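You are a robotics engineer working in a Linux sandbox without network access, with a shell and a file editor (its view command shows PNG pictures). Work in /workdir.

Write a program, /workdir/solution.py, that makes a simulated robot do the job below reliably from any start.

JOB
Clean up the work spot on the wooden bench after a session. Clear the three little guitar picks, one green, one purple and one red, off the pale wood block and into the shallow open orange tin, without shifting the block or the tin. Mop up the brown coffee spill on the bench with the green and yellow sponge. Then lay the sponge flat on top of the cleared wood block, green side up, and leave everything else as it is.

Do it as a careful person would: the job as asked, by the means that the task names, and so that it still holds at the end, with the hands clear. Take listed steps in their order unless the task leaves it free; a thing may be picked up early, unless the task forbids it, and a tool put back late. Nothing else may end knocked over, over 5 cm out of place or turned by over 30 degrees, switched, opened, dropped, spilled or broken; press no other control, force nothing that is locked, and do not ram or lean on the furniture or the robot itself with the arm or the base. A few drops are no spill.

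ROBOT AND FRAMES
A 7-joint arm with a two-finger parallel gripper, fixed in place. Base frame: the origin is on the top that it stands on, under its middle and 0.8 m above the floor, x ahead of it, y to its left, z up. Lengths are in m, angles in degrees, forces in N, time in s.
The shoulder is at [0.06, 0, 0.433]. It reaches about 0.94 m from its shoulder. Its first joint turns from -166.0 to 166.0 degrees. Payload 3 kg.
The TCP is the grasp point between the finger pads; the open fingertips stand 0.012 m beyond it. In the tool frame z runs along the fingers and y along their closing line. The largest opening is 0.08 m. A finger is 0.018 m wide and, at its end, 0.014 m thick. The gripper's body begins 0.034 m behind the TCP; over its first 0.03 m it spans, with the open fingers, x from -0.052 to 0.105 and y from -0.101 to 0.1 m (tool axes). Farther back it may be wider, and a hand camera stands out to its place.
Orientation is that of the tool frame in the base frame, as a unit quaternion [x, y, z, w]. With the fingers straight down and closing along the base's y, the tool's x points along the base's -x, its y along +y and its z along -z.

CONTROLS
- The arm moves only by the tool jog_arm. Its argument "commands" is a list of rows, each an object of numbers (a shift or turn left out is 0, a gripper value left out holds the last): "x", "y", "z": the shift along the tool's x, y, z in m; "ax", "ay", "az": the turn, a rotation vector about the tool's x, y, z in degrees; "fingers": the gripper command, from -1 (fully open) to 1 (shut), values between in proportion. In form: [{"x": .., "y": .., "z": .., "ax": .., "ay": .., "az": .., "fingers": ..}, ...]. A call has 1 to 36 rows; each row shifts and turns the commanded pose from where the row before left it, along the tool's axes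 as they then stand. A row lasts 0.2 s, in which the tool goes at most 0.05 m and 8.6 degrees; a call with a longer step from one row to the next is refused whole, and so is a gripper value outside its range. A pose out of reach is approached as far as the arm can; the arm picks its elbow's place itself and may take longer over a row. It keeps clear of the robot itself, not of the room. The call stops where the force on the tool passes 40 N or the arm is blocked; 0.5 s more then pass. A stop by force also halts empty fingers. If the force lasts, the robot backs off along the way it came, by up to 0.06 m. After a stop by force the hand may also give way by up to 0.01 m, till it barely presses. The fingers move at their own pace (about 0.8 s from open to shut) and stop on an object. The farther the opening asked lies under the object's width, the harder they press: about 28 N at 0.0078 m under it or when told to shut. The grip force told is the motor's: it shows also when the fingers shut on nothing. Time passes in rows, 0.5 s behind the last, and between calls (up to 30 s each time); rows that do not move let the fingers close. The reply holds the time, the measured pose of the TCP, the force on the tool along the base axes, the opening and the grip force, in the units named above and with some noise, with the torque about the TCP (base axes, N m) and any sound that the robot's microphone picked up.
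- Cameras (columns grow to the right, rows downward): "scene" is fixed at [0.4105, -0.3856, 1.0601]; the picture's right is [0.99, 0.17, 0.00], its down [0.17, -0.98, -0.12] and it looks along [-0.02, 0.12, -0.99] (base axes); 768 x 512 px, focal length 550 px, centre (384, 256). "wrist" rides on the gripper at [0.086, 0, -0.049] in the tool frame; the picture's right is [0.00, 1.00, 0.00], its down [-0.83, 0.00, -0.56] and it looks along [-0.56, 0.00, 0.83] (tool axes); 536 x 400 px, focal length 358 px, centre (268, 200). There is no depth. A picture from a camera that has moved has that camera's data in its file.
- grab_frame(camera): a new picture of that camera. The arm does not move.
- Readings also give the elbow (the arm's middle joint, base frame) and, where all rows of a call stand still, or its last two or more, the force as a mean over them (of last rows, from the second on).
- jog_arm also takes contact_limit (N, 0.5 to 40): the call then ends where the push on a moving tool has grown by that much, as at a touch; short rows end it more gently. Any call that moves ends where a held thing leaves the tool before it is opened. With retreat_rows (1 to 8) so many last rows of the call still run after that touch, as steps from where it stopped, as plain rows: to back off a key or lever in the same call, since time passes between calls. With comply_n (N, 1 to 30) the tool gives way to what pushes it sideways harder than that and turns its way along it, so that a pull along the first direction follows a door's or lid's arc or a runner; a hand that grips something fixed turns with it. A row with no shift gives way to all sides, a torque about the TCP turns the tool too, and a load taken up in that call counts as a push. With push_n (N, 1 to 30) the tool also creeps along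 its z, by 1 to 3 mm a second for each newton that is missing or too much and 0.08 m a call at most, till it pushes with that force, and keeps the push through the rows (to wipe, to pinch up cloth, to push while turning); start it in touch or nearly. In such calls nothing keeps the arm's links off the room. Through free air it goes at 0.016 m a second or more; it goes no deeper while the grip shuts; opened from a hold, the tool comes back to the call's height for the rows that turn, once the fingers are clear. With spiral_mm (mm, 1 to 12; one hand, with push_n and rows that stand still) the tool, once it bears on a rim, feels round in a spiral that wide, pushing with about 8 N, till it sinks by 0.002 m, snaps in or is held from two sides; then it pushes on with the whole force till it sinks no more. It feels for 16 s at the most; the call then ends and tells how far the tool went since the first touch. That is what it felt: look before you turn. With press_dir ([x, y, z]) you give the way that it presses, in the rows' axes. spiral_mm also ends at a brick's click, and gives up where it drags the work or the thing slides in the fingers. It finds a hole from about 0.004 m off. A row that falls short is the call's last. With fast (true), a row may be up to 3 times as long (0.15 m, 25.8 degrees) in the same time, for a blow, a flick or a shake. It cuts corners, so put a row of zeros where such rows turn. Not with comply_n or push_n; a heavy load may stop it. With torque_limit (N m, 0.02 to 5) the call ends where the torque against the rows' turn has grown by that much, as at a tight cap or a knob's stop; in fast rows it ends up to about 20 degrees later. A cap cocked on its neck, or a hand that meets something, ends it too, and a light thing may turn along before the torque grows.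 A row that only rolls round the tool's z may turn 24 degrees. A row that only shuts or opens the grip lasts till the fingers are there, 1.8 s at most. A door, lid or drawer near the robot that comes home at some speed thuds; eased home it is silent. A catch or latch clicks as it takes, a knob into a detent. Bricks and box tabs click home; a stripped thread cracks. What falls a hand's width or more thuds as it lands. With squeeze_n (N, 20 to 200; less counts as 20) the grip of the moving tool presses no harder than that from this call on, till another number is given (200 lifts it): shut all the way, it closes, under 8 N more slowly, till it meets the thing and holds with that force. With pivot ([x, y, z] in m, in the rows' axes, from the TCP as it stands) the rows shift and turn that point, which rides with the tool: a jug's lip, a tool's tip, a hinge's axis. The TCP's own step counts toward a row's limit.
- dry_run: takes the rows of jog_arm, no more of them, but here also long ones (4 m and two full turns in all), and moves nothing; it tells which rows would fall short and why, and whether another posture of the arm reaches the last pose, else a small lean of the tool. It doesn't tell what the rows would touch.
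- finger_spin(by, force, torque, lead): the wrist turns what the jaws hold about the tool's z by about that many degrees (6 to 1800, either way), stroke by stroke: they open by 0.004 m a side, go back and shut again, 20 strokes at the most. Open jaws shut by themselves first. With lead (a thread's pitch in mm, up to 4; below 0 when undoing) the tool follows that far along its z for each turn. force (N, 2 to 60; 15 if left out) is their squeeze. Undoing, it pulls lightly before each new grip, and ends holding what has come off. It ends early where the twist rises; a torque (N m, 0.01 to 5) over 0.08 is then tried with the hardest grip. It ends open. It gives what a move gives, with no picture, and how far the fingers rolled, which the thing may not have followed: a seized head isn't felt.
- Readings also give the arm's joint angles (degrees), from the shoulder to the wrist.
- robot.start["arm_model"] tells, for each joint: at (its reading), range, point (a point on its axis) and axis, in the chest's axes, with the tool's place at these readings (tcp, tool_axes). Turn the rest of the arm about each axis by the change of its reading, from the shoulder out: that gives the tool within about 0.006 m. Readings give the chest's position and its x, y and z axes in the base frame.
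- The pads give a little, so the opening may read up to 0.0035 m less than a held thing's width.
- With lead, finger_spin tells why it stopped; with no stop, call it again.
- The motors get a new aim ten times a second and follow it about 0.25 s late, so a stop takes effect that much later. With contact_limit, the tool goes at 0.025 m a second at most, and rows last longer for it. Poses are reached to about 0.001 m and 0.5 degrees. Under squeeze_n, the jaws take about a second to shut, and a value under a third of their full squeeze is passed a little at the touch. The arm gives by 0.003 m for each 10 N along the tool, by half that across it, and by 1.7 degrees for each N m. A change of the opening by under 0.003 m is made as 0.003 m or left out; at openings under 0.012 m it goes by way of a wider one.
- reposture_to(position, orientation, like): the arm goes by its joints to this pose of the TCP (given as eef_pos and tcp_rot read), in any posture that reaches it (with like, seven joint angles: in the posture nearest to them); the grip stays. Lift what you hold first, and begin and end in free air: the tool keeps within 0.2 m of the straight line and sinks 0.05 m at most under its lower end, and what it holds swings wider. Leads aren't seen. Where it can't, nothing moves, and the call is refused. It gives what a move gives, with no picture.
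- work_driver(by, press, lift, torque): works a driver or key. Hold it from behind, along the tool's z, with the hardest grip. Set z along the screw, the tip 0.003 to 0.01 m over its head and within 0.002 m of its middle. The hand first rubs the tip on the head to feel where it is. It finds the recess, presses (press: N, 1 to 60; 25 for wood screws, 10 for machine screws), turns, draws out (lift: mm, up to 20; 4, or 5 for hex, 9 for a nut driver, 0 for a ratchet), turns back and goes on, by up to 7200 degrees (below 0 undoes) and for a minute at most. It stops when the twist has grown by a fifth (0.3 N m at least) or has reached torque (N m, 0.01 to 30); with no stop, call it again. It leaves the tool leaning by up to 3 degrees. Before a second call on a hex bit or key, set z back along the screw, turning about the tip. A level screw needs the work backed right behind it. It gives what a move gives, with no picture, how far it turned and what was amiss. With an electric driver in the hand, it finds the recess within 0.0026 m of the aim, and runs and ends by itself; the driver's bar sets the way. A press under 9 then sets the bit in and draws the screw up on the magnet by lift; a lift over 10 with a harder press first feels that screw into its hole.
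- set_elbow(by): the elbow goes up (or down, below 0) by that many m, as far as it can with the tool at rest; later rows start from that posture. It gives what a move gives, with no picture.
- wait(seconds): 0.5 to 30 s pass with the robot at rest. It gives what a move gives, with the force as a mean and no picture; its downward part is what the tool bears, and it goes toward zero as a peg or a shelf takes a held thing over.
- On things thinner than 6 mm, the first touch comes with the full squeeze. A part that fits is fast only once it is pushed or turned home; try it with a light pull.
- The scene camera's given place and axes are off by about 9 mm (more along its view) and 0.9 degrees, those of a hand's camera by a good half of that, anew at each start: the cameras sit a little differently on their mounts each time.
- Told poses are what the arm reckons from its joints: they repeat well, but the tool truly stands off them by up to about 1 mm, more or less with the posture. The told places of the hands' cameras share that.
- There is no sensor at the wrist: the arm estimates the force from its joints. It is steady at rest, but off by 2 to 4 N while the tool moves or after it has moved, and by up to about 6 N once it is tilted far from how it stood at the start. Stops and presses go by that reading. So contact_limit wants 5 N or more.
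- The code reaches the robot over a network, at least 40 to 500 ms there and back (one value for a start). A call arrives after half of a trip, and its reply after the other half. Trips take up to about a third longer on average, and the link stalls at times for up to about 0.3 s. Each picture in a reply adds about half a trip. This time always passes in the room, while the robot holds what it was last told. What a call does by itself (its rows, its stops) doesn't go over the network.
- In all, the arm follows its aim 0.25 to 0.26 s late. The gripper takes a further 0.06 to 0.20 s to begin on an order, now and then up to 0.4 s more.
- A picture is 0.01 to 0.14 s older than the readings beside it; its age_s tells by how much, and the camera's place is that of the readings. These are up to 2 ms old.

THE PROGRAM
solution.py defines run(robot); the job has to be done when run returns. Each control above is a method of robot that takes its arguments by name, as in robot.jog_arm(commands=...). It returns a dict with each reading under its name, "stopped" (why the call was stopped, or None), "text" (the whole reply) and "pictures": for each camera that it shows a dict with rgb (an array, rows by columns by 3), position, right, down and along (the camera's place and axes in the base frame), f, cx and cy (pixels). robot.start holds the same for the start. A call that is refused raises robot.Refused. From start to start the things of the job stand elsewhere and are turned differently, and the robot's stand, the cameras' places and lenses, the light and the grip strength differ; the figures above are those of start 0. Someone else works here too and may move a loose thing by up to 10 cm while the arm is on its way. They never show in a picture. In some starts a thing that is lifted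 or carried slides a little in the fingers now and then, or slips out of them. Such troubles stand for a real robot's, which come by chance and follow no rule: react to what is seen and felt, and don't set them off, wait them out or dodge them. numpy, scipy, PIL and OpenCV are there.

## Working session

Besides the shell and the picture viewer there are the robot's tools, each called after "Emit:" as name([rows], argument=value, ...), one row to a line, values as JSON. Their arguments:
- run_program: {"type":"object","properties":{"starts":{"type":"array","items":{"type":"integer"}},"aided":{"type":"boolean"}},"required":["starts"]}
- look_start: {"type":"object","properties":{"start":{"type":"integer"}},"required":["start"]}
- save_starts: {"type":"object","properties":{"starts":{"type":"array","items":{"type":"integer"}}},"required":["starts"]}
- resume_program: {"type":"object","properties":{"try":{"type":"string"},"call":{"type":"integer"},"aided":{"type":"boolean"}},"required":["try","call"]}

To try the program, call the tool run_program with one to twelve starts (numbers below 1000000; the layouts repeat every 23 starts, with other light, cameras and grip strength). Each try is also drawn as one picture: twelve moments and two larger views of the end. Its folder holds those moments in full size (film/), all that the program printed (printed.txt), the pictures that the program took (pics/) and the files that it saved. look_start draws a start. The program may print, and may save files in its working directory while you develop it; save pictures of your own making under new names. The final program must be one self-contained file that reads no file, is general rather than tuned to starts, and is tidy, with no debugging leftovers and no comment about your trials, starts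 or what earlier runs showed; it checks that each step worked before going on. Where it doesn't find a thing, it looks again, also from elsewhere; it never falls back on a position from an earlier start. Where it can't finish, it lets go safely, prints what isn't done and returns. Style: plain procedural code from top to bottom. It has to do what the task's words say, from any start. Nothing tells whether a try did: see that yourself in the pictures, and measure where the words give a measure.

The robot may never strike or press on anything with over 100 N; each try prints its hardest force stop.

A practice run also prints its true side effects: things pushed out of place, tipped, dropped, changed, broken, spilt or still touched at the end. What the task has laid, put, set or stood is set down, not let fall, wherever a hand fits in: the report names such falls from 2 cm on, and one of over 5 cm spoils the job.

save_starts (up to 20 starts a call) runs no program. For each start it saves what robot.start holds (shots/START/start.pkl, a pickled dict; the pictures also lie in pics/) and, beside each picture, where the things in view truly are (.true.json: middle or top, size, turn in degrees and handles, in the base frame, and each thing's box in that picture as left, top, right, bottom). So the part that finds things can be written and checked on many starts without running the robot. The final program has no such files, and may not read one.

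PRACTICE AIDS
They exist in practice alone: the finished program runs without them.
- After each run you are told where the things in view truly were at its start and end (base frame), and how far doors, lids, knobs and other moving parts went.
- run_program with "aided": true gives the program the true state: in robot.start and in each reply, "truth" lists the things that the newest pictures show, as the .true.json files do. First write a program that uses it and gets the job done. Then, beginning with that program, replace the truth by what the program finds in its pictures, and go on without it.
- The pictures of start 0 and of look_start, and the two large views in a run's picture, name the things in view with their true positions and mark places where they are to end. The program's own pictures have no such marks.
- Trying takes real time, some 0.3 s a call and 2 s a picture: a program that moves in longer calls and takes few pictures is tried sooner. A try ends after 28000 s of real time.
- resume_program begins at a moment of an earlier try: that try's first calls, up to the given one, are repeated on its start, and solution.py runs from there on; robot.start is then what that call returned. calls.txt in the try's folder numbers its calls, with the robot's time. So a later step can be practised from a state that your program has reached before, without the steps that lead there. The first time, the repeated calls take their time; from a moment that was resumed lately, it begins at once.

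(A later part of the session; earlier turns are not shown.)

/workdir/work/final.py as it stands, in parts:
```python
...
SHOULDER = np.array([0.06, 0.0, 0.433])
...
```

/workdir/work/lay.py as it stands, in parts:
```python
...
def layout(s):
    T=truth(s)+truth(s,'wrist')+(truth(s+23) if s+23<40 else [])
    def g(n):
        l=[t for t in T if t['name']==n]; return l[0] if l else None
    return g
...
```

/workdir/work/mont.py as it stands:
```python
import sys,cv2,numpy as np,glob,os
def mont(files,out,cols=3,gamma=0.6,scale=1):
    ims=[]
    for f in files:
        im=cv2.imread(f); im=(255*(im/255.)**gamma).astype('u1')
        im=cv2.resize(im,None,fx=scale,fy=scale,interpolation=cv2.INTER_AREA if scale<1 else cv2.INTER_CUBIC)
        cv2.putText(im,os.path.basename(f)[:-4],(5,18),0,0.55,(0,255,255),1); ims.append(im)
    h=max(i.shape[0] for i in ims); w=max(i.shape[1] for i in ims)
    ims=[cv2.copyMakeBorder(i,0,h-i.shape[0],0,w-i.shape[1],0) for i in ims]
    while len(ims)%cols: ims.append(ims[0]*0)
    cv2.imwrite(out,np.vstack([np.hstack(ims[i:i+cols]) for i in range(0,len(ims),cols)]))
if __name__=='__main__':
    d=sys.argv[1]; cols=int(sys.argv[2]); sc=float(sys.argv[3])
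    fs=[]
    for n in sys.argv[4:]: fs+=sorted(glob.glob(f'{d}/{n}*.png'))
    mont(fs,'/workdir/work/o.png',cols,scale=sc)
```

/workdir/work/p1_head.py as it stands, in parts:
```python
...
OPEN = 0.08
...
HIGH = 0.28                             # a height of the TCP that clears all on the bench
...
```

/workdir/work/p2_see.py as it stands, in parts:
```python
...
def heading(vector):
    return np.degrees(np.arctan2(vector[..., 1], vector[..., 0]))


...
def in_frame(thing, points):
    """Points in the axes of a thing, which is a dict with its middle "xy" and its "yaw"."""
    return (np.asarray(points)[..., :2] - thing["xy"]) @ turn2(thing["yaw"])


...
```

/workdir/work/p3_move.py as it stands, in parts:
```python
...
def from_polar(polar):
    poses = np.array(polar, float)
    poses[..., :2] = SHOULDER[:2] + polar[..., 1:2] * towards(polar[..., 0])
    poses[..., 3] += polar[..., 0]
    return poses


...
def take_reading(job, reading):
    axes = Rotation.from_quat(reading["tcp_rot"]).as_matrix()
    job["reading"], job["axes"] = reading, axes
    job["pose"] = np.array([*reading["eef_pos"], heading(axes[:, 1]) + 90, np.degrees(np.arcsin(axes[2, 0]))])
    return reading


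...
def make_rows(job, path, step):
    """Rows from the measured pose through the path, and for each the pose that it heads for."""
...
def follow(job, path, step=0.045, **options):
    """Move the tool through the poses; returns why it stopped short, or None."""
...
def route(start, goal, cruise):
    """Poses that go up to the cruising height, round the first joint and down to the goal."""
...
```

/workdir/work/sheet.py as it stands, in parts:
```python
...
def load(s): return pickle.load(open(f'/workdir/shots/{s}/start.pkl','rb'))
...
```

View /workdir/work/o.png

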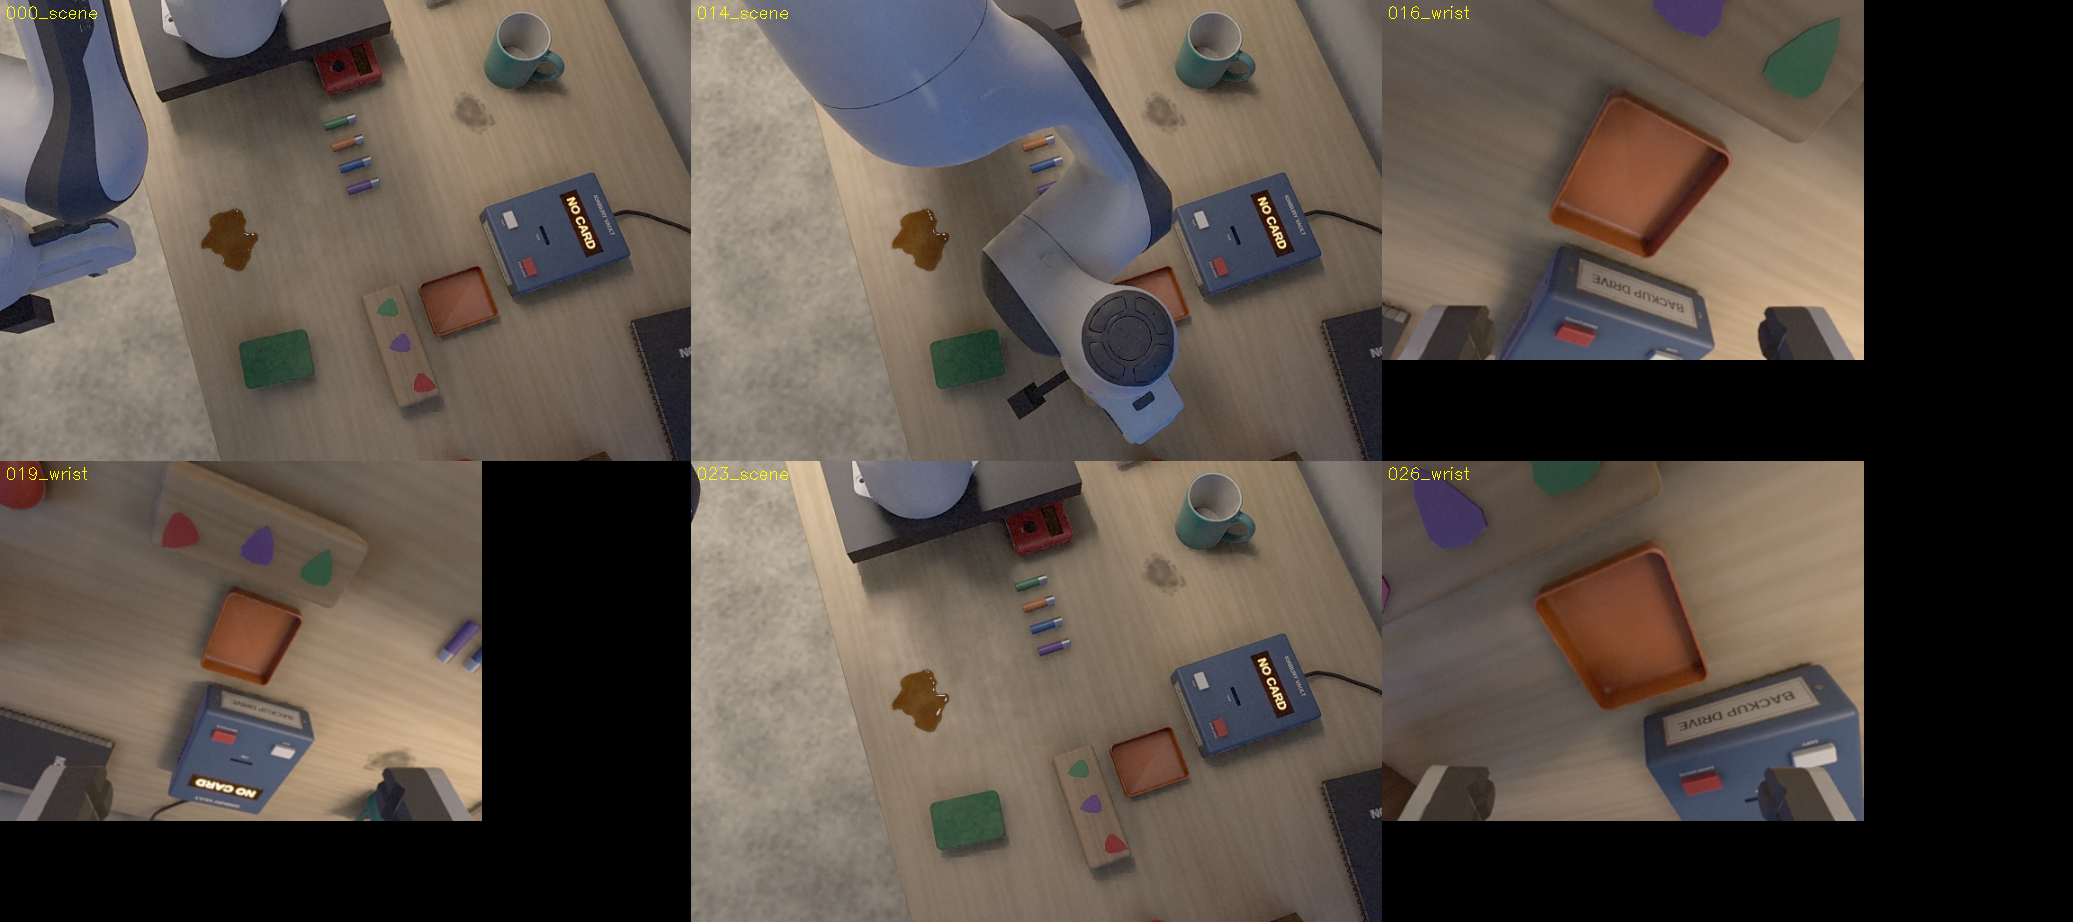

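View /workdir/runs/008_start8/film.png

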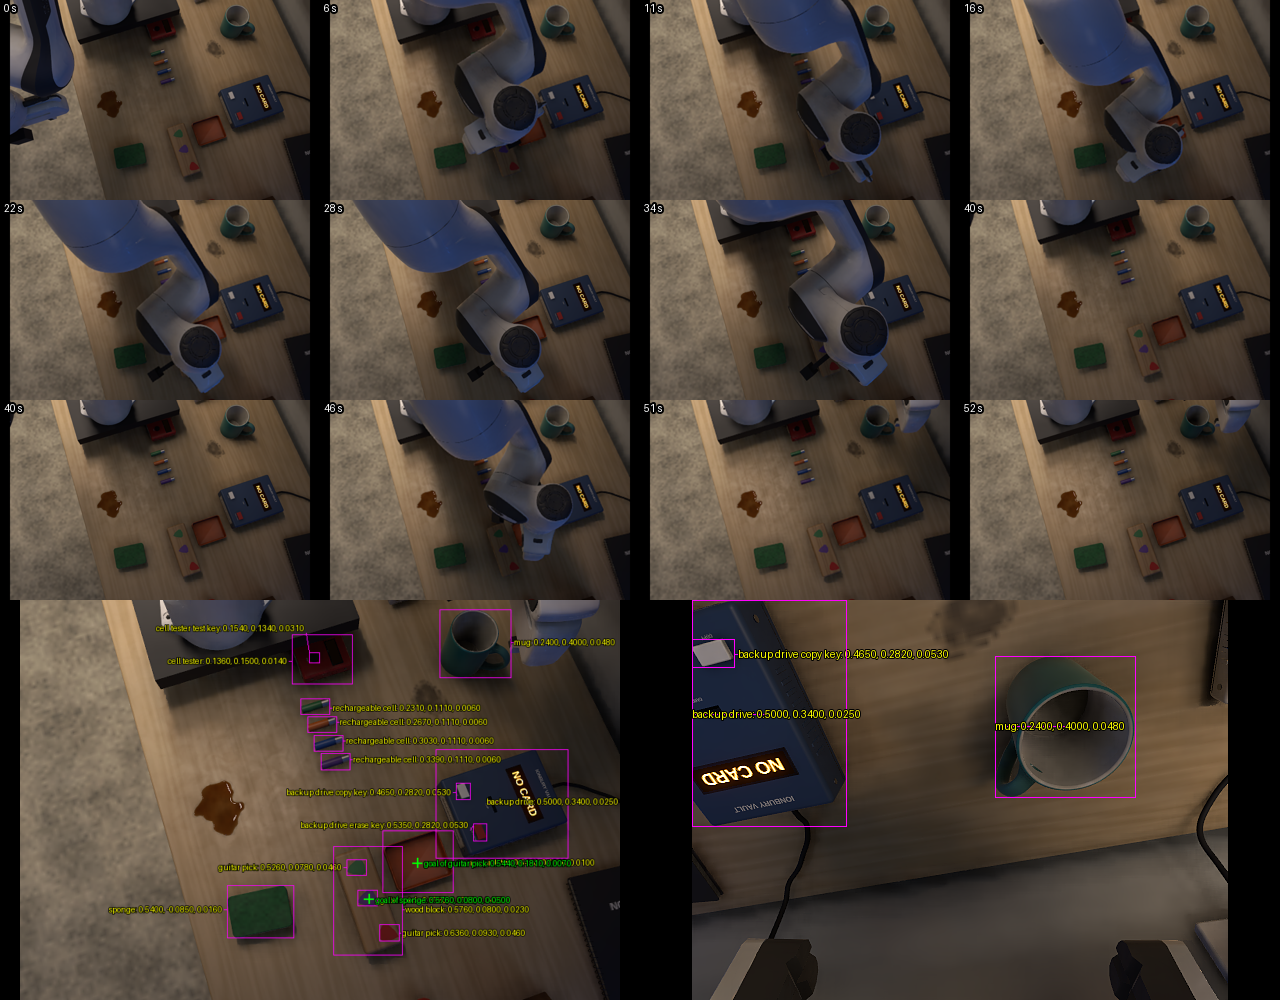

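```bash
cd /workdir/work; cat > exp_tail.py <<'EOF'

def run(robot):
    job = {"robot": robot, "opening": OPEN, "held": None}
    r = robot.jog_arm(commands=[{}]); take_reading(job, r)
    print(r['eef_pos'], r['joint angles'], r['elbow'])
    goal = from_polar(np.array([85, 0.37, HIGH, 180, 0.]))
    path = route(job["pose"], goal, HIGH)
    rows, _ = make_rows(job, path, 0.045)
    print(len(rows), robot.dry_run(commands=rows[:36])['text'][:600])
    for i in range(0, len(rows), 3):
        r = robot.jog_arm(commands=rows[i:i+3])
        print(i, r['time'], r['eef_pos'], [round(q) for q in r['joint angles']], r['elbow'], r['force'], r['stopped'])
        if r['stopped']:
            print(r['text'][:900]); break
EOF
cat p1_head.py p2_see.py p3_move.py exp_tail.py > ../solution.py
```

```text
(no output)
```

Emit:
resume_program(try="008_start8", call=19, aided=true)

```text
start 8: the program ran to its end; ended at 55 s after 7 calls; force stops 0; side effects: none; picture: runs/009_start8/film.png
truly, at the start (base frame, m): guitar pick middle [0.526, 0.078, 0.046], turned 0.0 degrees; orange pick tin middle [0.544, 0.181, 0.01], turned 0.0 degrees; guitar pick middle [0.576, 0.078, 0.046], turned 0.0 degrees; guitar pick middle [0.636, 0.093, 0.046], turned 145.0 degrees; sponge middle [0.54, -0.085, 0.016]; wood block middle [0.576, 0.08, 0.023], turned 0.0 degrees
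truly, at the end (base frame, m): guitar pick middle [0.526, 0.078, 0.046], turned 0.0 degrees; orange pick tin middle [0.544, 0.181, 0.01], turned 0.0 degrees; guitar pick middle [0.576, 0.078, 0.046], turned 0.0 degrees; guitar pick middle [0.636, 0.093, 0.046], turned 145.0 degrees; sponge middle [0.54, -0.085, 0.016]; wood block middle [0.576, 0.08, 0.023], turned 0.0 degrees; mug middle [0.24, 0.4, 0.048], turned 40.0 degrees; backup drive copy key middle [0.465, 0.282, 0.053], slid to -0.0 (shut 0.0, open 0.002); backup drive middle [0.5, 0.34, 0.025], turned 0.0 degrees; backup drive erase key middle [0.535, 0.282, 0.053], slid to -0.0 (shut 0.0, open 0.002); cell tester test key middle [0.154, 0.134, 0.031], slid to -0.0 (shut 0.0, open 0.002); rechargeable cell middle [0.303, 0.111, 0.006], turned 0.0 degrees; rechargeable cell middle [0.267, 0.111, 0.006], turned 0.0 degrees; cell tester middle [0.136, 0.15, 0.014], turned 0.0 degrees; rechargeable cell middle [0.339, 0.111, 0.006], turned 0.0 degrees; rechargeable cell middle [0.231, 0.111, 0.006], turned 0.0 degrees
truly, parts that move: backup drive erase key slides from 0 (shut) to 2 (open) mm: -0 at the start, -0 to -0 on the way, -0 at the end; backup drive copy key slides from 0 (shut) to 2 (open) mm: -0 at the start, -0 to -0 on the way, -0 at the end; cell tester test key slides from 0 (shut) to 2 (open) mm: -0 at the start, -0 to -0 on the way, -0 at the end
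[0.5362, 0.1626, 0.1322] [-9.3, 30.0, 23.6, 133.4, -32.3, 21.5, -24.0] [0.2858, -0.0029, 0.6691]
19 every row is in reach
0 49.2 [0.5363, 0.1632, 0.2425] [-19, 13, 37, 136, -15, 34, -36] [0.206, 0.002, 0.7249] [0.5, -0.2, -0.2] None
3 50.6 [0.4904, 0.2254, 0.2796] [-16, 5, 44, 140, -6, 37, -36] [0.158, 0.0308, 0.7429] [0.4, 0.1, -0.8] None
6 52.0 [0.4069, 0.301, 0.2793] [-9, -1, 50, 145, 0, 36, -32] [0.1189, 0.0551, 0.75] [-1.9, 0.2, -0.4] None
9 53.3 [0.3127, 0.35, 0.2791] [-3, -8, 59, 150, 12, 36, -30] [0.06, 0.071, 0.752] [-0.8, 0.5, -0.4] None
12 54.5 [0.2922, 0.3559, 0.2789] [0, -10, 59, 150, 15, 36, -31] [0.0461, 0.0709, 0.752] [-0.4, 0.4, -1.8] stopped in row 3: the arm was blocked; the commanded pose is now the measured one
time: 54.5
eef_pos: [0.2922, 0.3559, 0.2789]
tcp_rot: [-0.623, 0.782, 0.0, -0.002]
force: [-0.4, 0.4, -1.8]
ft_torque: [0.15, -0.14, 0.02]
opening: 0.0799
gripper_force: 0.0
joint angles: [-0.3, -10.2, 59.0, 150.5, 15.0, 35.9, -31.1]
elbow: [0.0461, 0.0709, 0.752]
joints allow a turn about the tool's z of: [170.0, -180.0]
the forearm leant on something, up to 67 N
chest position: [-0.0, 0.0001, 0.4328]
chest axes: [[1.0, 0.0, 0.0], [0.0, 1.0, 0.0], [0.0, 0.0, 1.0]]
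stops so far: 1
stopped in row 3: the arm was blocked; the commanded pose is now the measured one
```

```bash
cd /workdir
python3 - <<'EOF'
import sys; sys.path.insert(0,'work')
from mont import mont
import glob
fs=[glob.glob(f'shots/{s}/pics/*scene.png')[0] for s in (0,1,2,3,4,5,6,7,9,10,11,12)]
mont(fs,'work/o.png',3,scale=0.8)
EOF
cat work/lay.py; cat work/sheet.py
```

```text
exec(open('/workdir/work/p1_head.py').read()+open('/workdir/work/p2_see.py').read())
from sheet import load,truth
def layout(s):
    T=truth(s)+truth(s,'wrist')+(truth(s+23) if s+23<40 else [])
    def g(n):
        l=[t for t in T if t['name']==n]; return l[0] if l else None
    return g
if __name__=='__main__':
  for s in range(23):
    g=layout(s); b=g('wood block'); fr={'xy':np.array(b['centre'][:2]),'yaw':b['yaw']}
    d=g('backup drive')
    sp=see_spill(make_view(load(s)['pictures']['scene'])) or (s+23<40 and see_spill(make_view(load(s+23)['pictures']['scene'])))
    def f(n):
        t=g(n); return '   --      ' if t is None else '%5.2f %5.2f'%tuple(in_frame(fr,np.array(t['centre'][:2])))
    print('%2d'%s,'yaw%5.0f'%b['yaw'],'mug',f('mug'),'met',f('metronome'),'drv',f('backup drive'),'egg',f('egg shaker'),'| tin',f('orange pick tin'),'spo',f('sponge'),'spill',sp and '%5.2f %5.2f'%tuple(in_frame(fr,sp['xy'])),'base %5.2f %5.2f'%tuple(in_frame(fr,np.array([.06,0]))))
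import pickle, numpy as np, cv2, sys, json
def load(s): return pickle.load(open(f'/workdir/shots/{s}/start.pkl','rb'))
def truth(s,c='scene'): return json.load(open(f'/workdir/shots/{s}/pics/000_{c}.true.json'))['things']
if __name__=='__main__':
    for k in range(4):
        ims=[]
        for s in range(k*6,k*6+6):
            im=load(s)['pictures']['scene']['rgb'][:,:,::-1].copy()
            cv2.putText(im,str(s),(5,25),0,0.9,(0,255,255),2)
            ims.append(im)
        cv2.imwrite(f'/workdir/work/sheet{k}.png',np.vstack([np.hstack(ims[i:i+2]) for i in (0,2,4)]))
```

View /workdir/work/o.png

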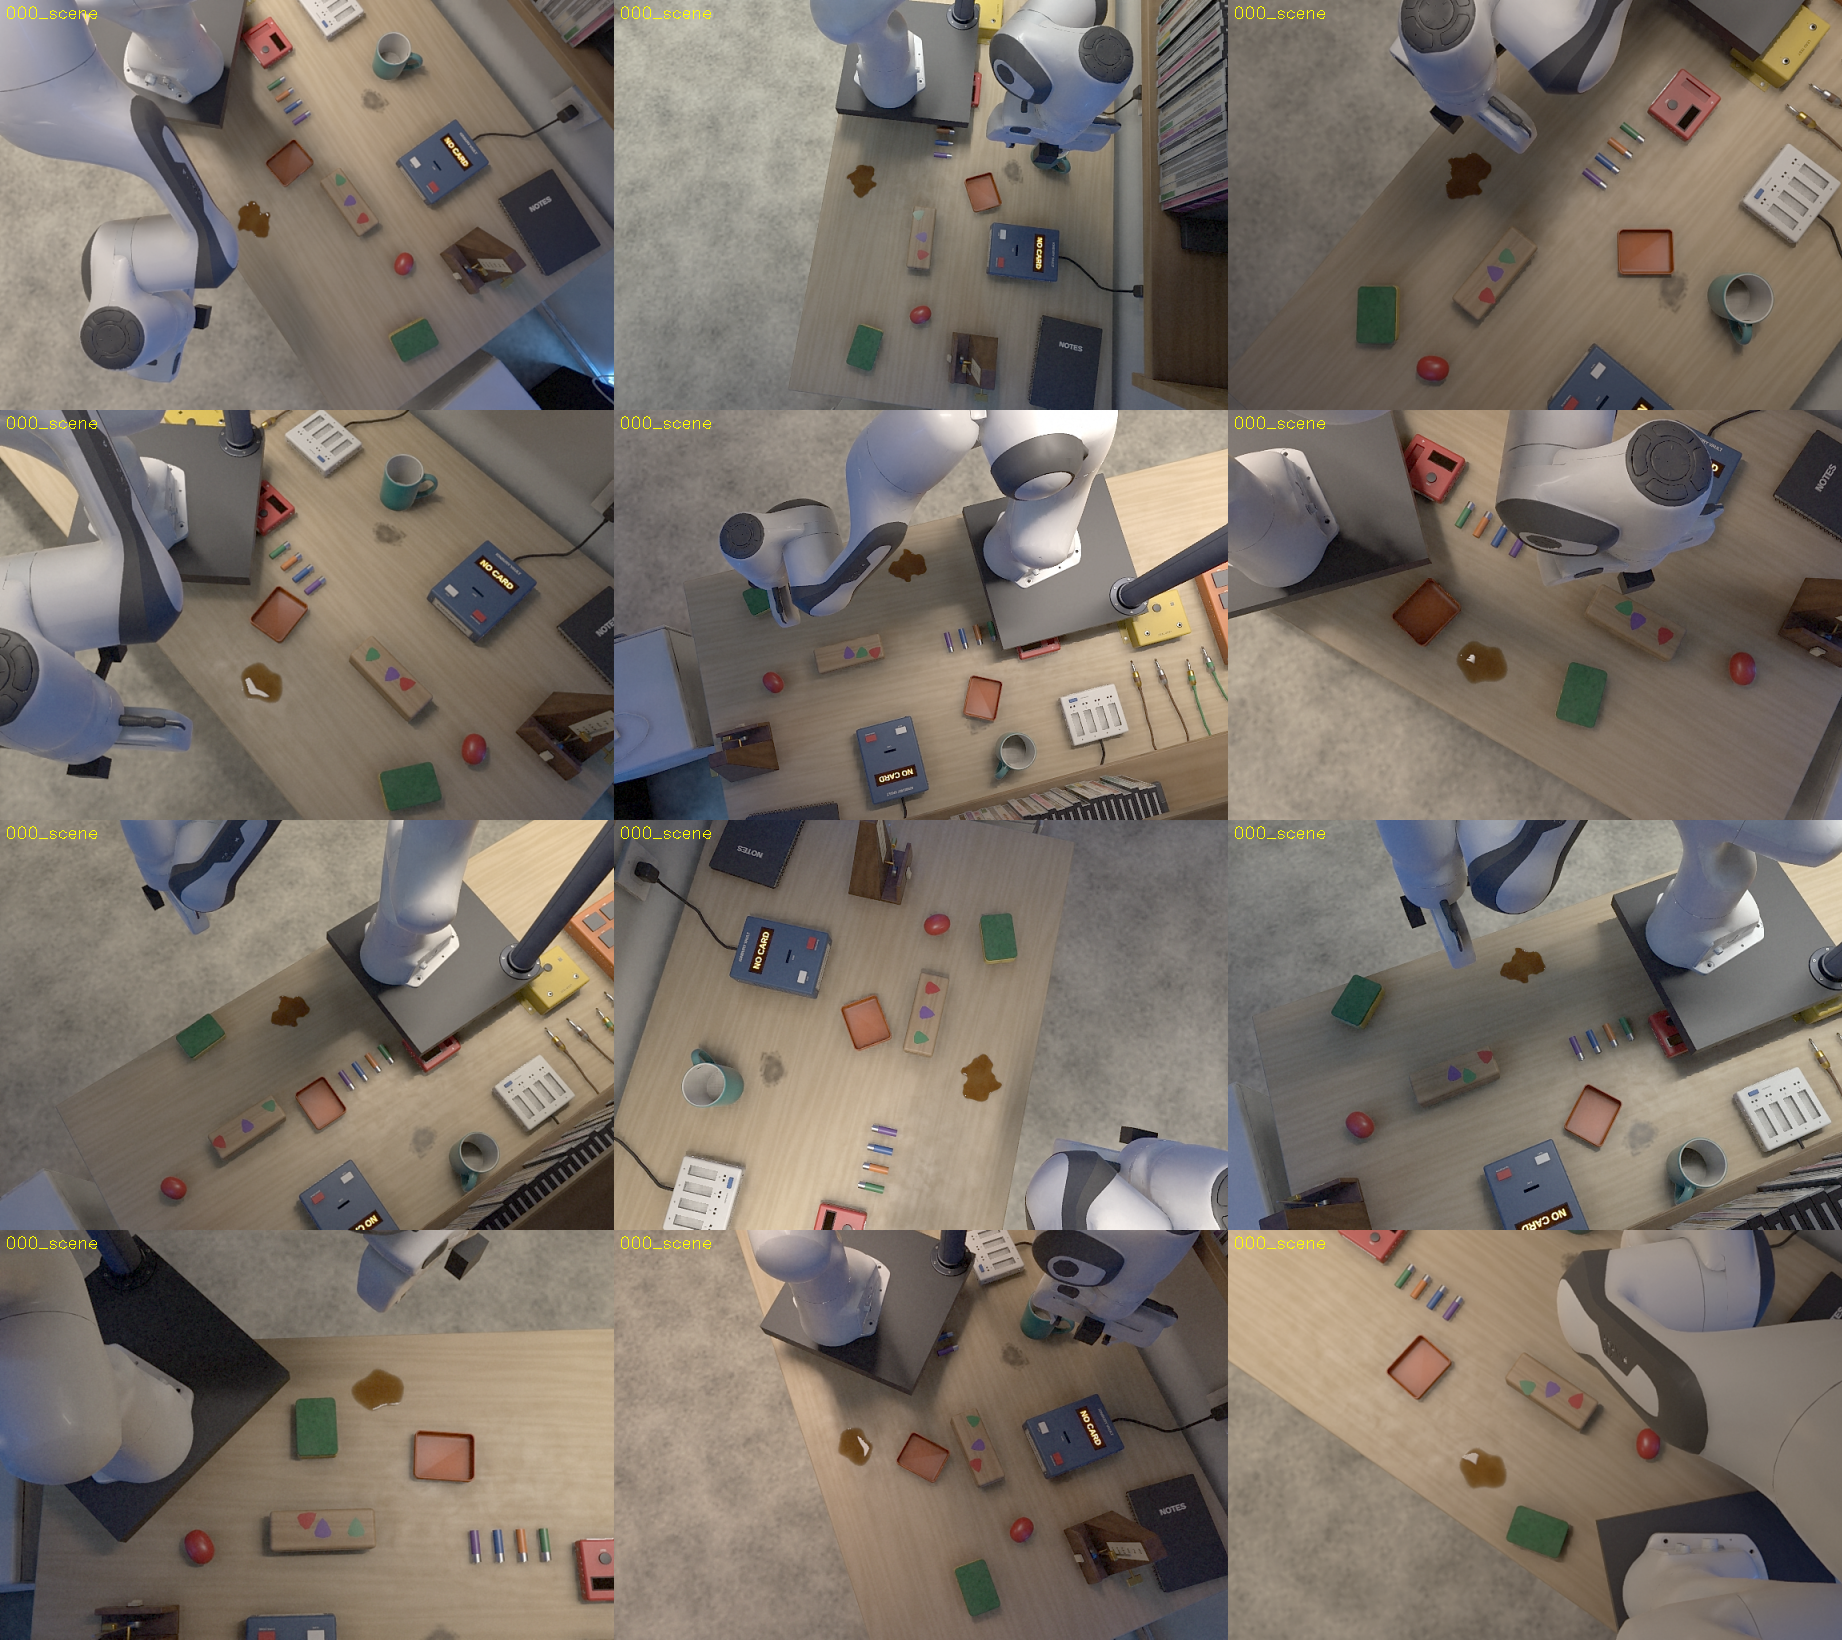

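```bash
cd /workdir/work; cat > exp_tail.py <<'EOF'

def run(robot):
    job = {"robot": robot, "opening": OPEN, "held": None}
    take_reading(job, robot.start)
    for pose in ([0.45,-0.2,0.35,270,0],[0.45,-0.15,0.38,270,-50],[0.45,-0.15,0.5,310,-50],[0.5,-0.15,0.3,310,-50],[0.55,-0.2,0.3,270,-50],[0.55,-0.2,0.3,230,-40],[0.45,-0.3,0.45,270,-50]):
        st = follow(job, [np.array(pose,float)])
        print(np.round(job['pose'],3), st)
        robot.grab_frame(camera='wrist')
EOF
cat p1_head.py p2_see.py p3_move.py exp_tail.py > ../solution.py
```

```text
(no output)
```

Emit:
run_program(starts=[8], aided=true)

```text
start 8: the program ran to its end; ended at 17 s after 14 calls; force stops 0; side effects: none; picture: runs/010_start8/film.png
truly, at the start (base frame, m): guitar pick middle [0.526, 0.078, 0.046], turned 0.0 degrees; orange pick tin middle [0.544, 0.181, 0.01], turned 0.0 degrees; guitar pick middle [0.576, 0.078, 0.046], turned 0.0 degrees; guitar pick middle [0.636, 0.093, 0.046], turned 145.0 degrees; sponge middle [0.54, -0.085, 0.016]; wood block middle [0.576, 0.08, 0.023], turned 0.0 degrees
truly, at the end (base frame, m): guitar pick middle [0.526, 0.078, 0.046], turned 0.0 degrees; orange pick tin middle [0.544, 0.181, 0.01], turned 0.0 degrees; guitar pick middle [0.576, 0.078, 0.046], turned 0.0 degrees; guitar pick middle [0.636, 0.093, 0.046], turned 145.0 degrees; sponge middle [0.54, -0.085, 0.016]; wood block middle [0.576, 0.08, 0.023], turned 0.0 degrees
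[  0.449  -0.2     0.35  -89.596   0.323] None
[ 4.52000e-01 -1.51000e-01  3.82000e-01  2.69711e+02 -5.01950e+01] None
[  0.449  -0.15    0.499 -49.925 -50.039] None
[  0.5    -0.149   0.3   -49.937 -50.392] None
[ 5.50000e-01 -2.01000e-01  3.00000e-01  2.69819e+02 -4.99410e+01] None
[ 5.50000e-01 -1.99000e-01  3.00000e-01  2.29783e+02 -3.98930e+01] None
[  0.451  -0.3     0.45  -89.989 -49.504] None
```

```bash
cd /workdir; ls runs/010_start8/pics | grep png; python3 work/mont.py runs/010_start8/pics 3 1.2 00[1-9] 01
```

```text
000_scene.png
000_wrist.png
002_wrist.png
005_wrist.png
007_wrist.png
009_wrist.png
012_wrist.png
014_wrist.png
016_wrist.png
```

View /workdir/work/o.png

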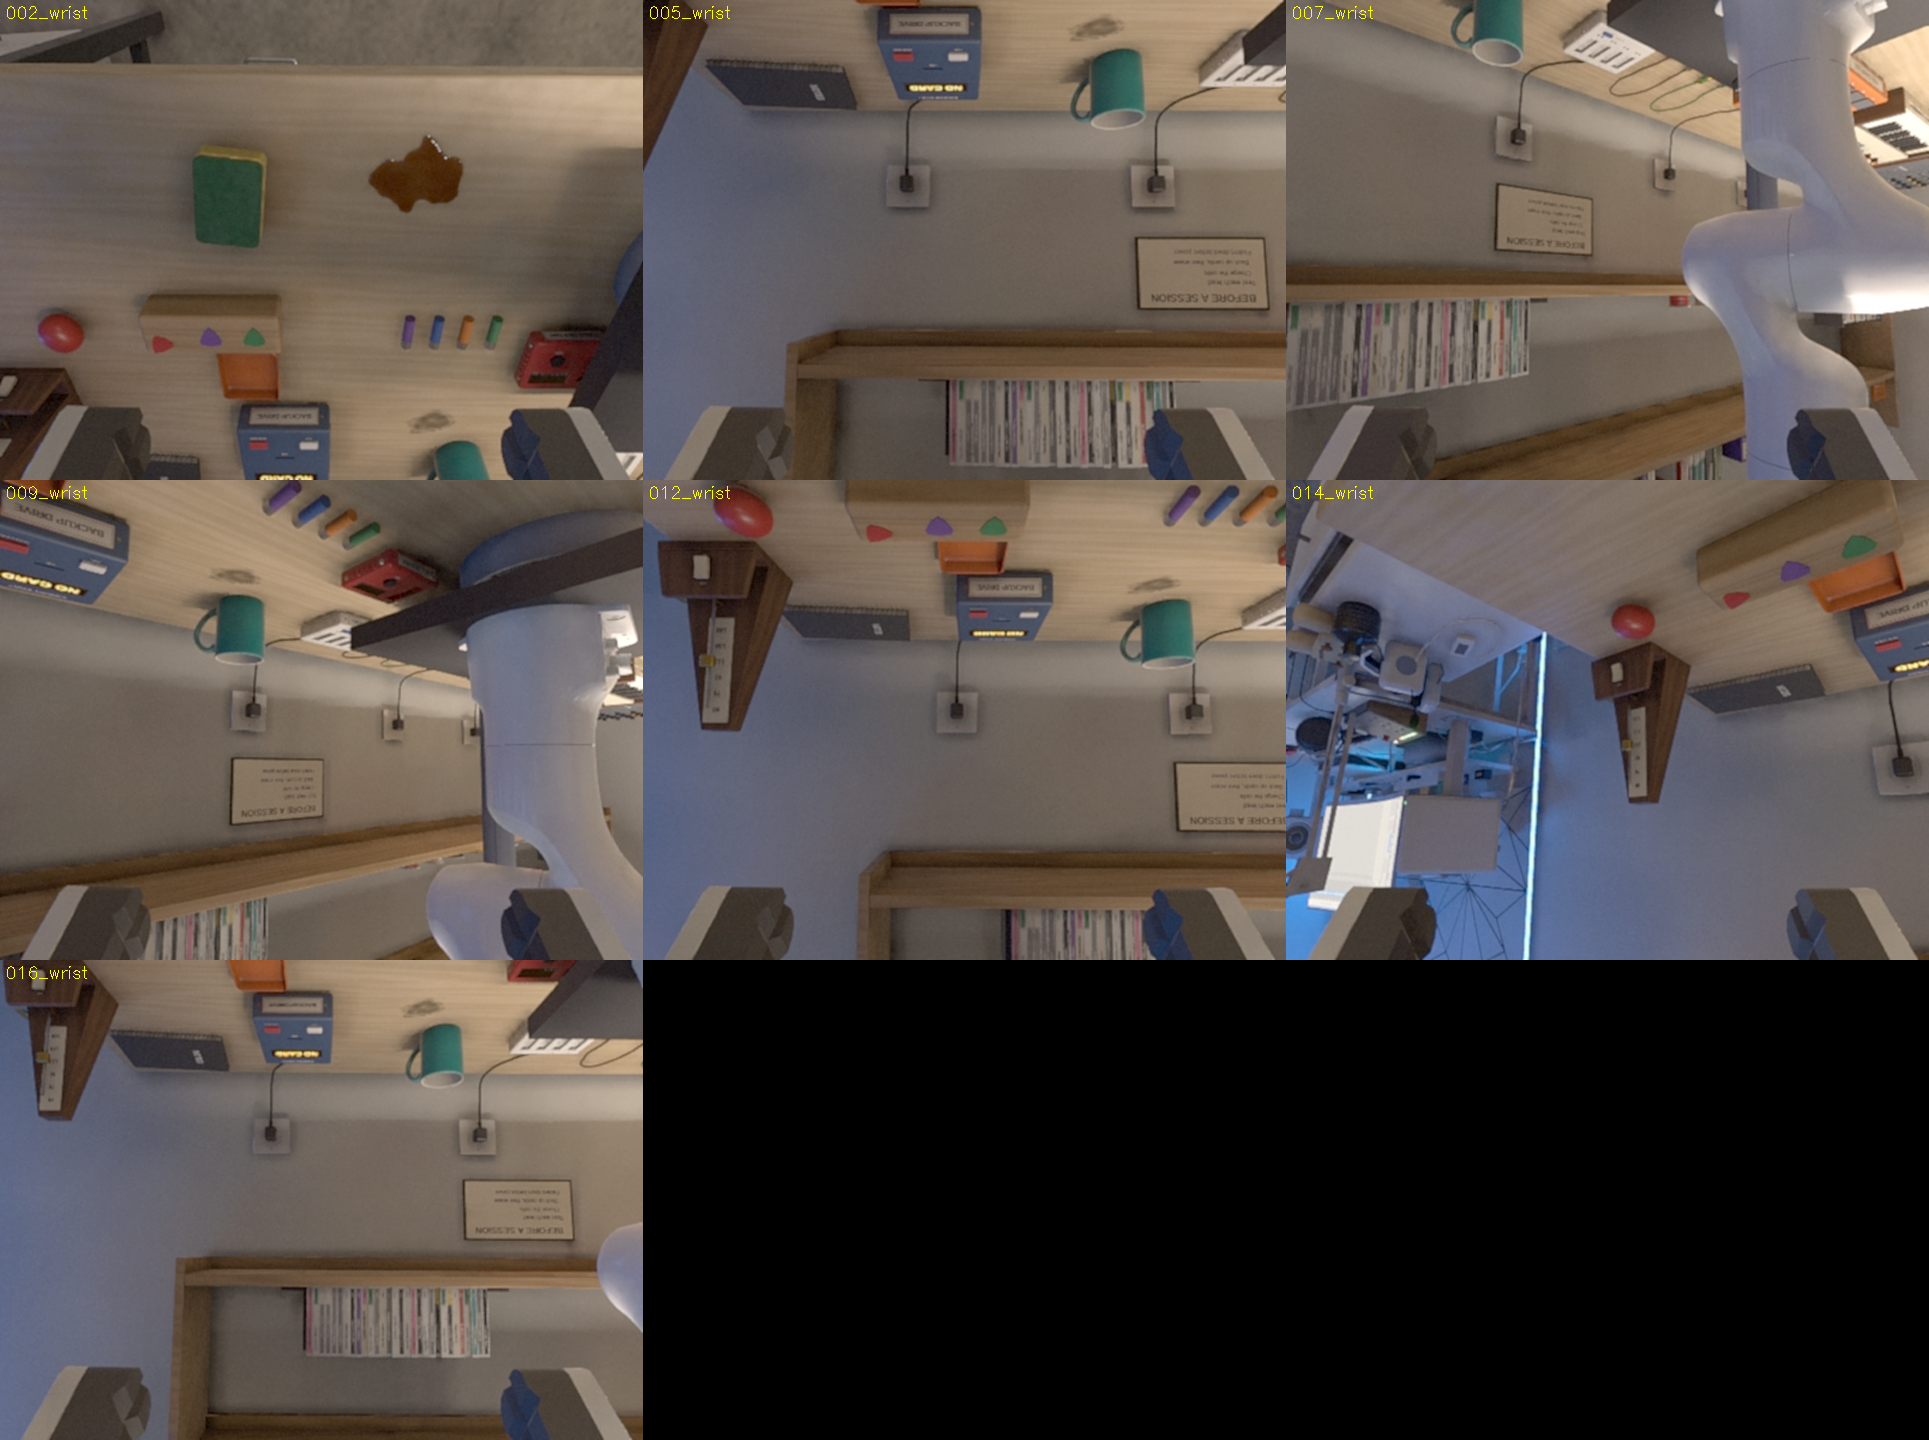

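```bash
cd /workdir/work; cat rect.py | head -20; python3 - <<'EOF'
import json,numpy as np
def ray(n,u,v):
    c=json.load(open(f'../runs/010_start8/pics/{n}_wrist.json'))
    c=c.get('camera',c) if isinstance(c.get('camera'),dict) else c
    d=np.array(c['along'])+np.array(c['right'])*(u/1.2-c['cx'])/c['f']+np.array(c['down'])*(v/1.2-c['cy'])/c['f']
    return np.array(c['position']),d/np.linalg.norm(d)
def tri(L):
    A=0;b=0
    for p,d in L:
        M=np.eye(3)-np.outer(d,d);A=A+M;b=b+M@p
    return np.linalg.solve(A,b)
print(tri([ray('005',144,343),ray('012',217,392),ray('016',177,299)]))
print(tri([ray('005',192,329),ray('012',247,372),ray('016',210,297)]))
print(tri([ray('005',156,378),ray('012',228,427),ray('016',186,325)]))
EOF
python3 lay.py; python3 - <<'EOF'
import sys; sys.path.insert(0,'/workdir/work')
from lay import *
for s in range(23):
    g=layout(s); b=g('wood block'); fr={'xy':np.array(b['centre'][:2]),'yaw':b['yaw']}
    st=load(s); print(s,'start',st['eef_pos'],np.round(in_frame(fr,np.array(st['eef_pos'][:2])),2),'bearing %.0f'%heading(np.array(st['eef_pos'][:2])-SHOULDER[:2]),'block bearing %.0f'%heading(fr['xy']-SHOULDER[:2]),'yaw',b['yaw'],st['joint angles'])
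EOF
```

```text
from sheet import *
def rect(p,z,x0,x1,y0,y1,res):
    xs=np.arange(x0,x1,res); ys=np.arange(y1,y0,-res)
    X,Y=np.meshgrid(xs,ys); P=np.stack([X,Y,np.full_like(X,z)],-1)-p['position']
    d=P@p['along']; u=p['cx']+p['f']*(P@p['right'])/d; v=p['cy']+p['f']*(P@p['down'])/d
    return cv2.remap(p['rgb'],(u-.5).astype('f4'),(v-.5).astype('f4'),cv2.INTER_LINEAR)
if __name__=='__main__':
    ims=[]
    for s in [1,4,6,9,10,11,14,18,19,21,3,15]:
        im=rect(load(s)['pictures']['scene'],0.1,-0.3,0.4,-0.35,0.35,0.002)[:,:,::-1]
        im=np.clip((im/255.)**0.6*255,0,255).astype('u1').copy()
        for g in np.arange(-0.3,0.4,0.1):
            a=int(round((g+.3)/.002)); cv2.line(im,(a,0),(a,350),(0,255,0) if abs(g)>1e-6 else (0,0,255),1)
            a=int(round((.35-g)/.002)); cv2.line(im,(0,a),(350,a),(0,255,0) if abs(g)>1e-6 else (0,0,255),1)
        cv2.putText(im,str(s),(5,25),0,0.9,(0,255,255),2); ims.append(im[:350,:350])
    cv2.imwrite('/workdir/work/o.png',np.vstack([np.hstack(ims[i:i+4]) for i in (0,4,8)]))
def loadpic(f):
    p=json.load(open(f+'.json')); p={k:(np.array(v) if isinstance(v,list) else v) for k,v in p.items()}
    p['rgb']=cv2.imread(f+'.png')[:,:,::-1].copy(); return p
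[0.71942448 0.41358807 0.43948623]
[0.70024831 0.58155299 0.43941512]
[0.69595746 0.39913684 0.48729557]
 0 yaw  -45 mug -0.21  0.29 met    --       drv    --       egg    --       | tin -0.16 -0.06 spo  0.34 -0.06 spill -0.08 -0.19 base -0.46 -0.12
 1 yaw    0 mug -0.25  0.32 met    --       drv  0.01  0.26 egg    --       | tin -0.14  0.15 spo  0.28 -0.11 spill -0.14 -0.18 base -0.38 -0.13
 2 yaw    0 mug    --       met    --       drv    --       egg    --       | tin -0.19  0.18 spo  0.18 -0.11 spill -0.09 -0.13 base -0.64 -0.10
 3 yaw   45 mug -0.26  0.32 met    --       drv -0.00  0.26 egg    --       | tin -0.24 -0.07 spo  0.16 -0.11 spill -0.16 -0.19 base -0.51 -0.17
 4 yaw    0 mug    --       met  0.28  0.16 drv -0.04  0.26 egg  0.19  0.02 | tin -0.28  0.18 spo  0.16 -0.19 spill -0.18 -0.17 base -0.43 -0.13
 5 yaw   45 mug    --       met  0.28  0.16 drv -0.04  0.26 egg  0.19  0.02 | tin -0.31 -0.15 spo -0.02 -0.15 spill -0.19 -0.17 base -0.55 -0.17
 6 yaw    0 mug    --       met    --       drv -0.08  0.26 egg  0.19  0.02 | tin -0.16  0.04 spo -0.02 -0.23 spill -0.20 -0.17 base -0.47 -0.13
 7 yaw    0 mug    --       met    --       drv    --       egg    --       | tin -0.04  0.11 spo  0.19 -0.11 spill -0.10 -0.14 base -0.64 -0.08
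 8 yaw    0 mug -0.34  0.32 met    --       drv -0.08  0.26 egg  0.19  0.02 | tin -0.03  0.10 spo -0.04 -0.17 spill -0.23 -0.18 base -0.52 -0.08
 9 yaw    0 mug    --       met    --       drv    --       egg  0.19  0.02 | tin -0.21  0.16 spo  0.13 -0.22 spill -0.20 -0.17 base -0.50 -0.08
10 yaw -135 mug -0.21  0.27 met  0.28  0.16 drv  0.05  0.21 egg  0.19  0.02 | tin -0.20 -0.11 spo  0.00 -0.16 spill -0.12 -0.24 base  0.26 -0.14
11 yaw   45 mug -0.21  0.26 met    --       drv  0.05  0.20 egg    --       | tin -0.02 -0.11 spo  0.26 -0.11 spill -0.09 -0.24 base -0.36 -0.18
12 yaw  135 mug -0.13  0.32 met    --       drv  0.13  0.26 egg  0.19  0.02 | tin -0.22 -0.09 spo  0.12 -0.21 spill -0.02 -0.17 base  0.34 -0.17
13 yaw    0 mug    --       met  0.28  0.16 drv  0.01  0.26 egg  0.19  0.02 | tin -0.15  0.12 spo  0.11 -0.21 spill -0.13 -0.19 base -0.38 -0.13
14 yaw    0 mug    --       met    --       drv    --       egg    --       | tin -0.07 -0.14 spo  0.30 -0.11 spill -0.20 -0.18 base -0.44 -0.13
15 yaw    0 mug -0.21  0.26 met    --       drv  0.05  0.20 egg    --       | tin -0.27 -0.10 spo  0.16 -0.14 spill -0.08 -0.24 base -0.64 -0.19
16 yaw  -45 mug -0.28  0.32 met    --       drv -0.02  0.26 egg    --       | tin -0.15  0.07 spo  0.33 -0.21 spill -0.17 -0.17 base -0.43 -0.09
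17 yaw  180 mug    --       met    --       drv    --       egg    --       | tin -0.29 -0.14 spo  0.07 -0.20 spill -0.05 -0.18 base  0.28 -0.13
18 yaw    0 mug -0.24  0.32 met    --       drv  0.02  0.26 egg    --       | tin -0.27  0.14 spo  0.23 -0.09 spill -0.13 -0.16 base -0.32 -0.13
19 yaw    0 mug    --       met  0.28  0.16 drv  0.02  0.26 egg    --       | tin -0.15 -0.01 spo  0.28 -0.12 spill -0.12 -0.20 base -0.37 -0.13
20 yaw    0 mug    --       met  0.28  0.16 drv  0.01  0.26 egg  0.19  0.02 | tin    --       spo -0.03 -0.18 spill -0.13 -0.19 base -0.38 -0.13
21 yaw    0 mug    --       met    --       drv    --       egg  0.19  0.02 | tin -0.04  0.10 spo  0.25 -0.22 spill -0.14 -0.16 base -0.40 -0.13
22 yaw    0 mug    --       met    --       drv    --       egg    --       | tin  0.02 -0.12 spo  0.32 -0.04 spill -0.11 -0.13 base -0.54 -0.09
0 start [0.2038, -0.5015, 0.2904] [-0.   -0.37] bearing -74 block bearing -31 yaw -45.0 [-73.5, 7.3, -0.5, 132.2, 0.1, 40.5, -74.0]
1 start [0.2846, 0.3276, 0.3272] [-0.16  0.2 ] bearing 56 block bearing 19 yaw 0.0 [53.5, -16.9, 2.2, 153.9, 0.9, 43.0, 54.9]
2 start [0.5358, -0.0535, 0.2401] [-0.16 -0.15] bearing -6 block bearing 9 yaw 0.0 [-8.7, 7.7, 2.2, 141.7, -0.5, 30.6, -6.1]
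3 start [0.474, 0.1034, 0.3155] [-0.15 -0.39] bearing 14 block bearing 64 yaw 45.0 [11.7, -10.3, 2.4, 149.3, 0.7, 40.9, 13.6]
4 start [0.5551, -0.0091, 0.2846] [ 0.07 -0.14] bearing -1 block bearing 17 yaw 0.0 [-24.6, 4.4, 23.4, 137.8, -3.0, 38.2, 1.2]
5 start [0.2658, 0.4608, 0.2619] [-0.08  0.01] bearing 66 block bearing 62 yaw 45.0 [65.7, 8.2, 0.2, 136.4, -0.1, 35.4, 66.0]
6 start [0.412, -0.256, 0.2756] [-0.11 -0.39] bearing -36 block bearing 16 yaw 0.0 [-34.1, -3.5, -1.9, 149.3, -0.3, 34.3, -35.9]
7 start [0.5093, -0.2331, 0.2446] [-0.19 -0.31] bearing -27 block bearing 7 yaw 0.0 [-26.3, 10.6, -1.1, 136.3, 0.4, 33.0, -27.7]
8 start [0.4158, -0.2505, 0.2941] [-0.16 -0.33] bearing -35 block bearing 9 yaw 0.0 [-32.8, -6.1, -2.4, 148.8, -0.4, 37.3, -34.8]
9 start [0.4785, -0.0791, 0.2661] [-0.08 -0.16] bearing -11 block bearing 9 yaw 0.0 [40.6, -5.6, -52.5, 151.1, -8.2, 32.6, -4.8]
10 start [0.2314, 0.3637, 0.3214] [-0.12 -0.28] bearing 65 block bearing 17 yaw -135.0 [63.6, -15.3, 1.2, 153.5, 0.5, 41.7, 64.4]
11 start [-0.0317, 0.4618, 0.244] [-0.1   0.21] bearing 101 block bearing 72 yaw 45.0 [122.5, 6.5, -20.7, 143.1, 4.5, 30.9, 98.0]
12 start [0.0501, -0.4208, 0.3047] [0.04 0.13] bearing -91 block bearing -72 yaw 135.0 [-91.2, -9.8, -0.2, 150.8, -0.1, 39.0, -91.2]
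13 start [0.4597, 0.156, 0.3005] [0.02 0.03] bearing 21 block bearing 19 yaw 0.0 [18.9, -8.0, 2.4, 149.6, 0.6, 38.3, 21.0]
14 start [0.4144, -0.2489, 0.2404] [-0.09 -0.38] bearing -35 block bearing 16 yaw 0.0 [-34.7, 1.5, -0.4, 150.3, 0.0, 28.1, -35.1]
15 start [0.5179, 0.2132, 0.2985] [-0.18  0.02] bearing 25 block bearing 17 yaw 0.0 [24.2, 3.9, 0.7, 135.4, -0.1, 40.7, 25.1]
16 start [0.4809, -0.0642, 0.3238] [-0.08  0.16] bearing -9 block bearing -33 yaw -45.0 [7.5, -11.9, -16.5, 149.1, -5.0, 42.5, -5.0]
17 start [0.5489, 0.1084, 0.2555] [-0.21 -0.24] bearing 13 block bearing -25 yaw 180.0 [12.8, 8.5, -0.3, 137.2, -0.1, 34.3, 12.5]
18 start [0.2453, 0.3868, 0.2838] [-0.14  0.26] bearing 64 block bearing 22 yaw 0.0 [61.1, -5.7, 3.4, 150.2, 0.6, 35.5, 64.1]
19 start [0.4424, 0.3432, 0.3168] [0.01 0.21] bearing 42 block bearing 19 yaw 0.0 [41.9, 3.3, 0.1, 132.9, 0.0, 43.8, 41.9]
20 start [0.4395, 0.1603, 0.2619] [-0.    0.03] bearing 23 block bearing 19 yaw 0.0 [19.7, -5.0, 3.3, 153.9, 0.5, 31.1, 22.5]
21 start [0.5275, -0.1882, 0.2445] [ 0.07 -0.32] bearing -22 block bearing 18 yaw 0.0 [-27.5, 10.4, 5.5, 136.6, -1.8, 33.0, -20.6]
22 start [0.493, -0.1764, 0.291] [-0.11 -0.27] bearing -22 block bearing 10 yaw 0.0 [-22.1, -0.8, -0.1, 142.8, 0.0, 37.9, -22.1]
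```

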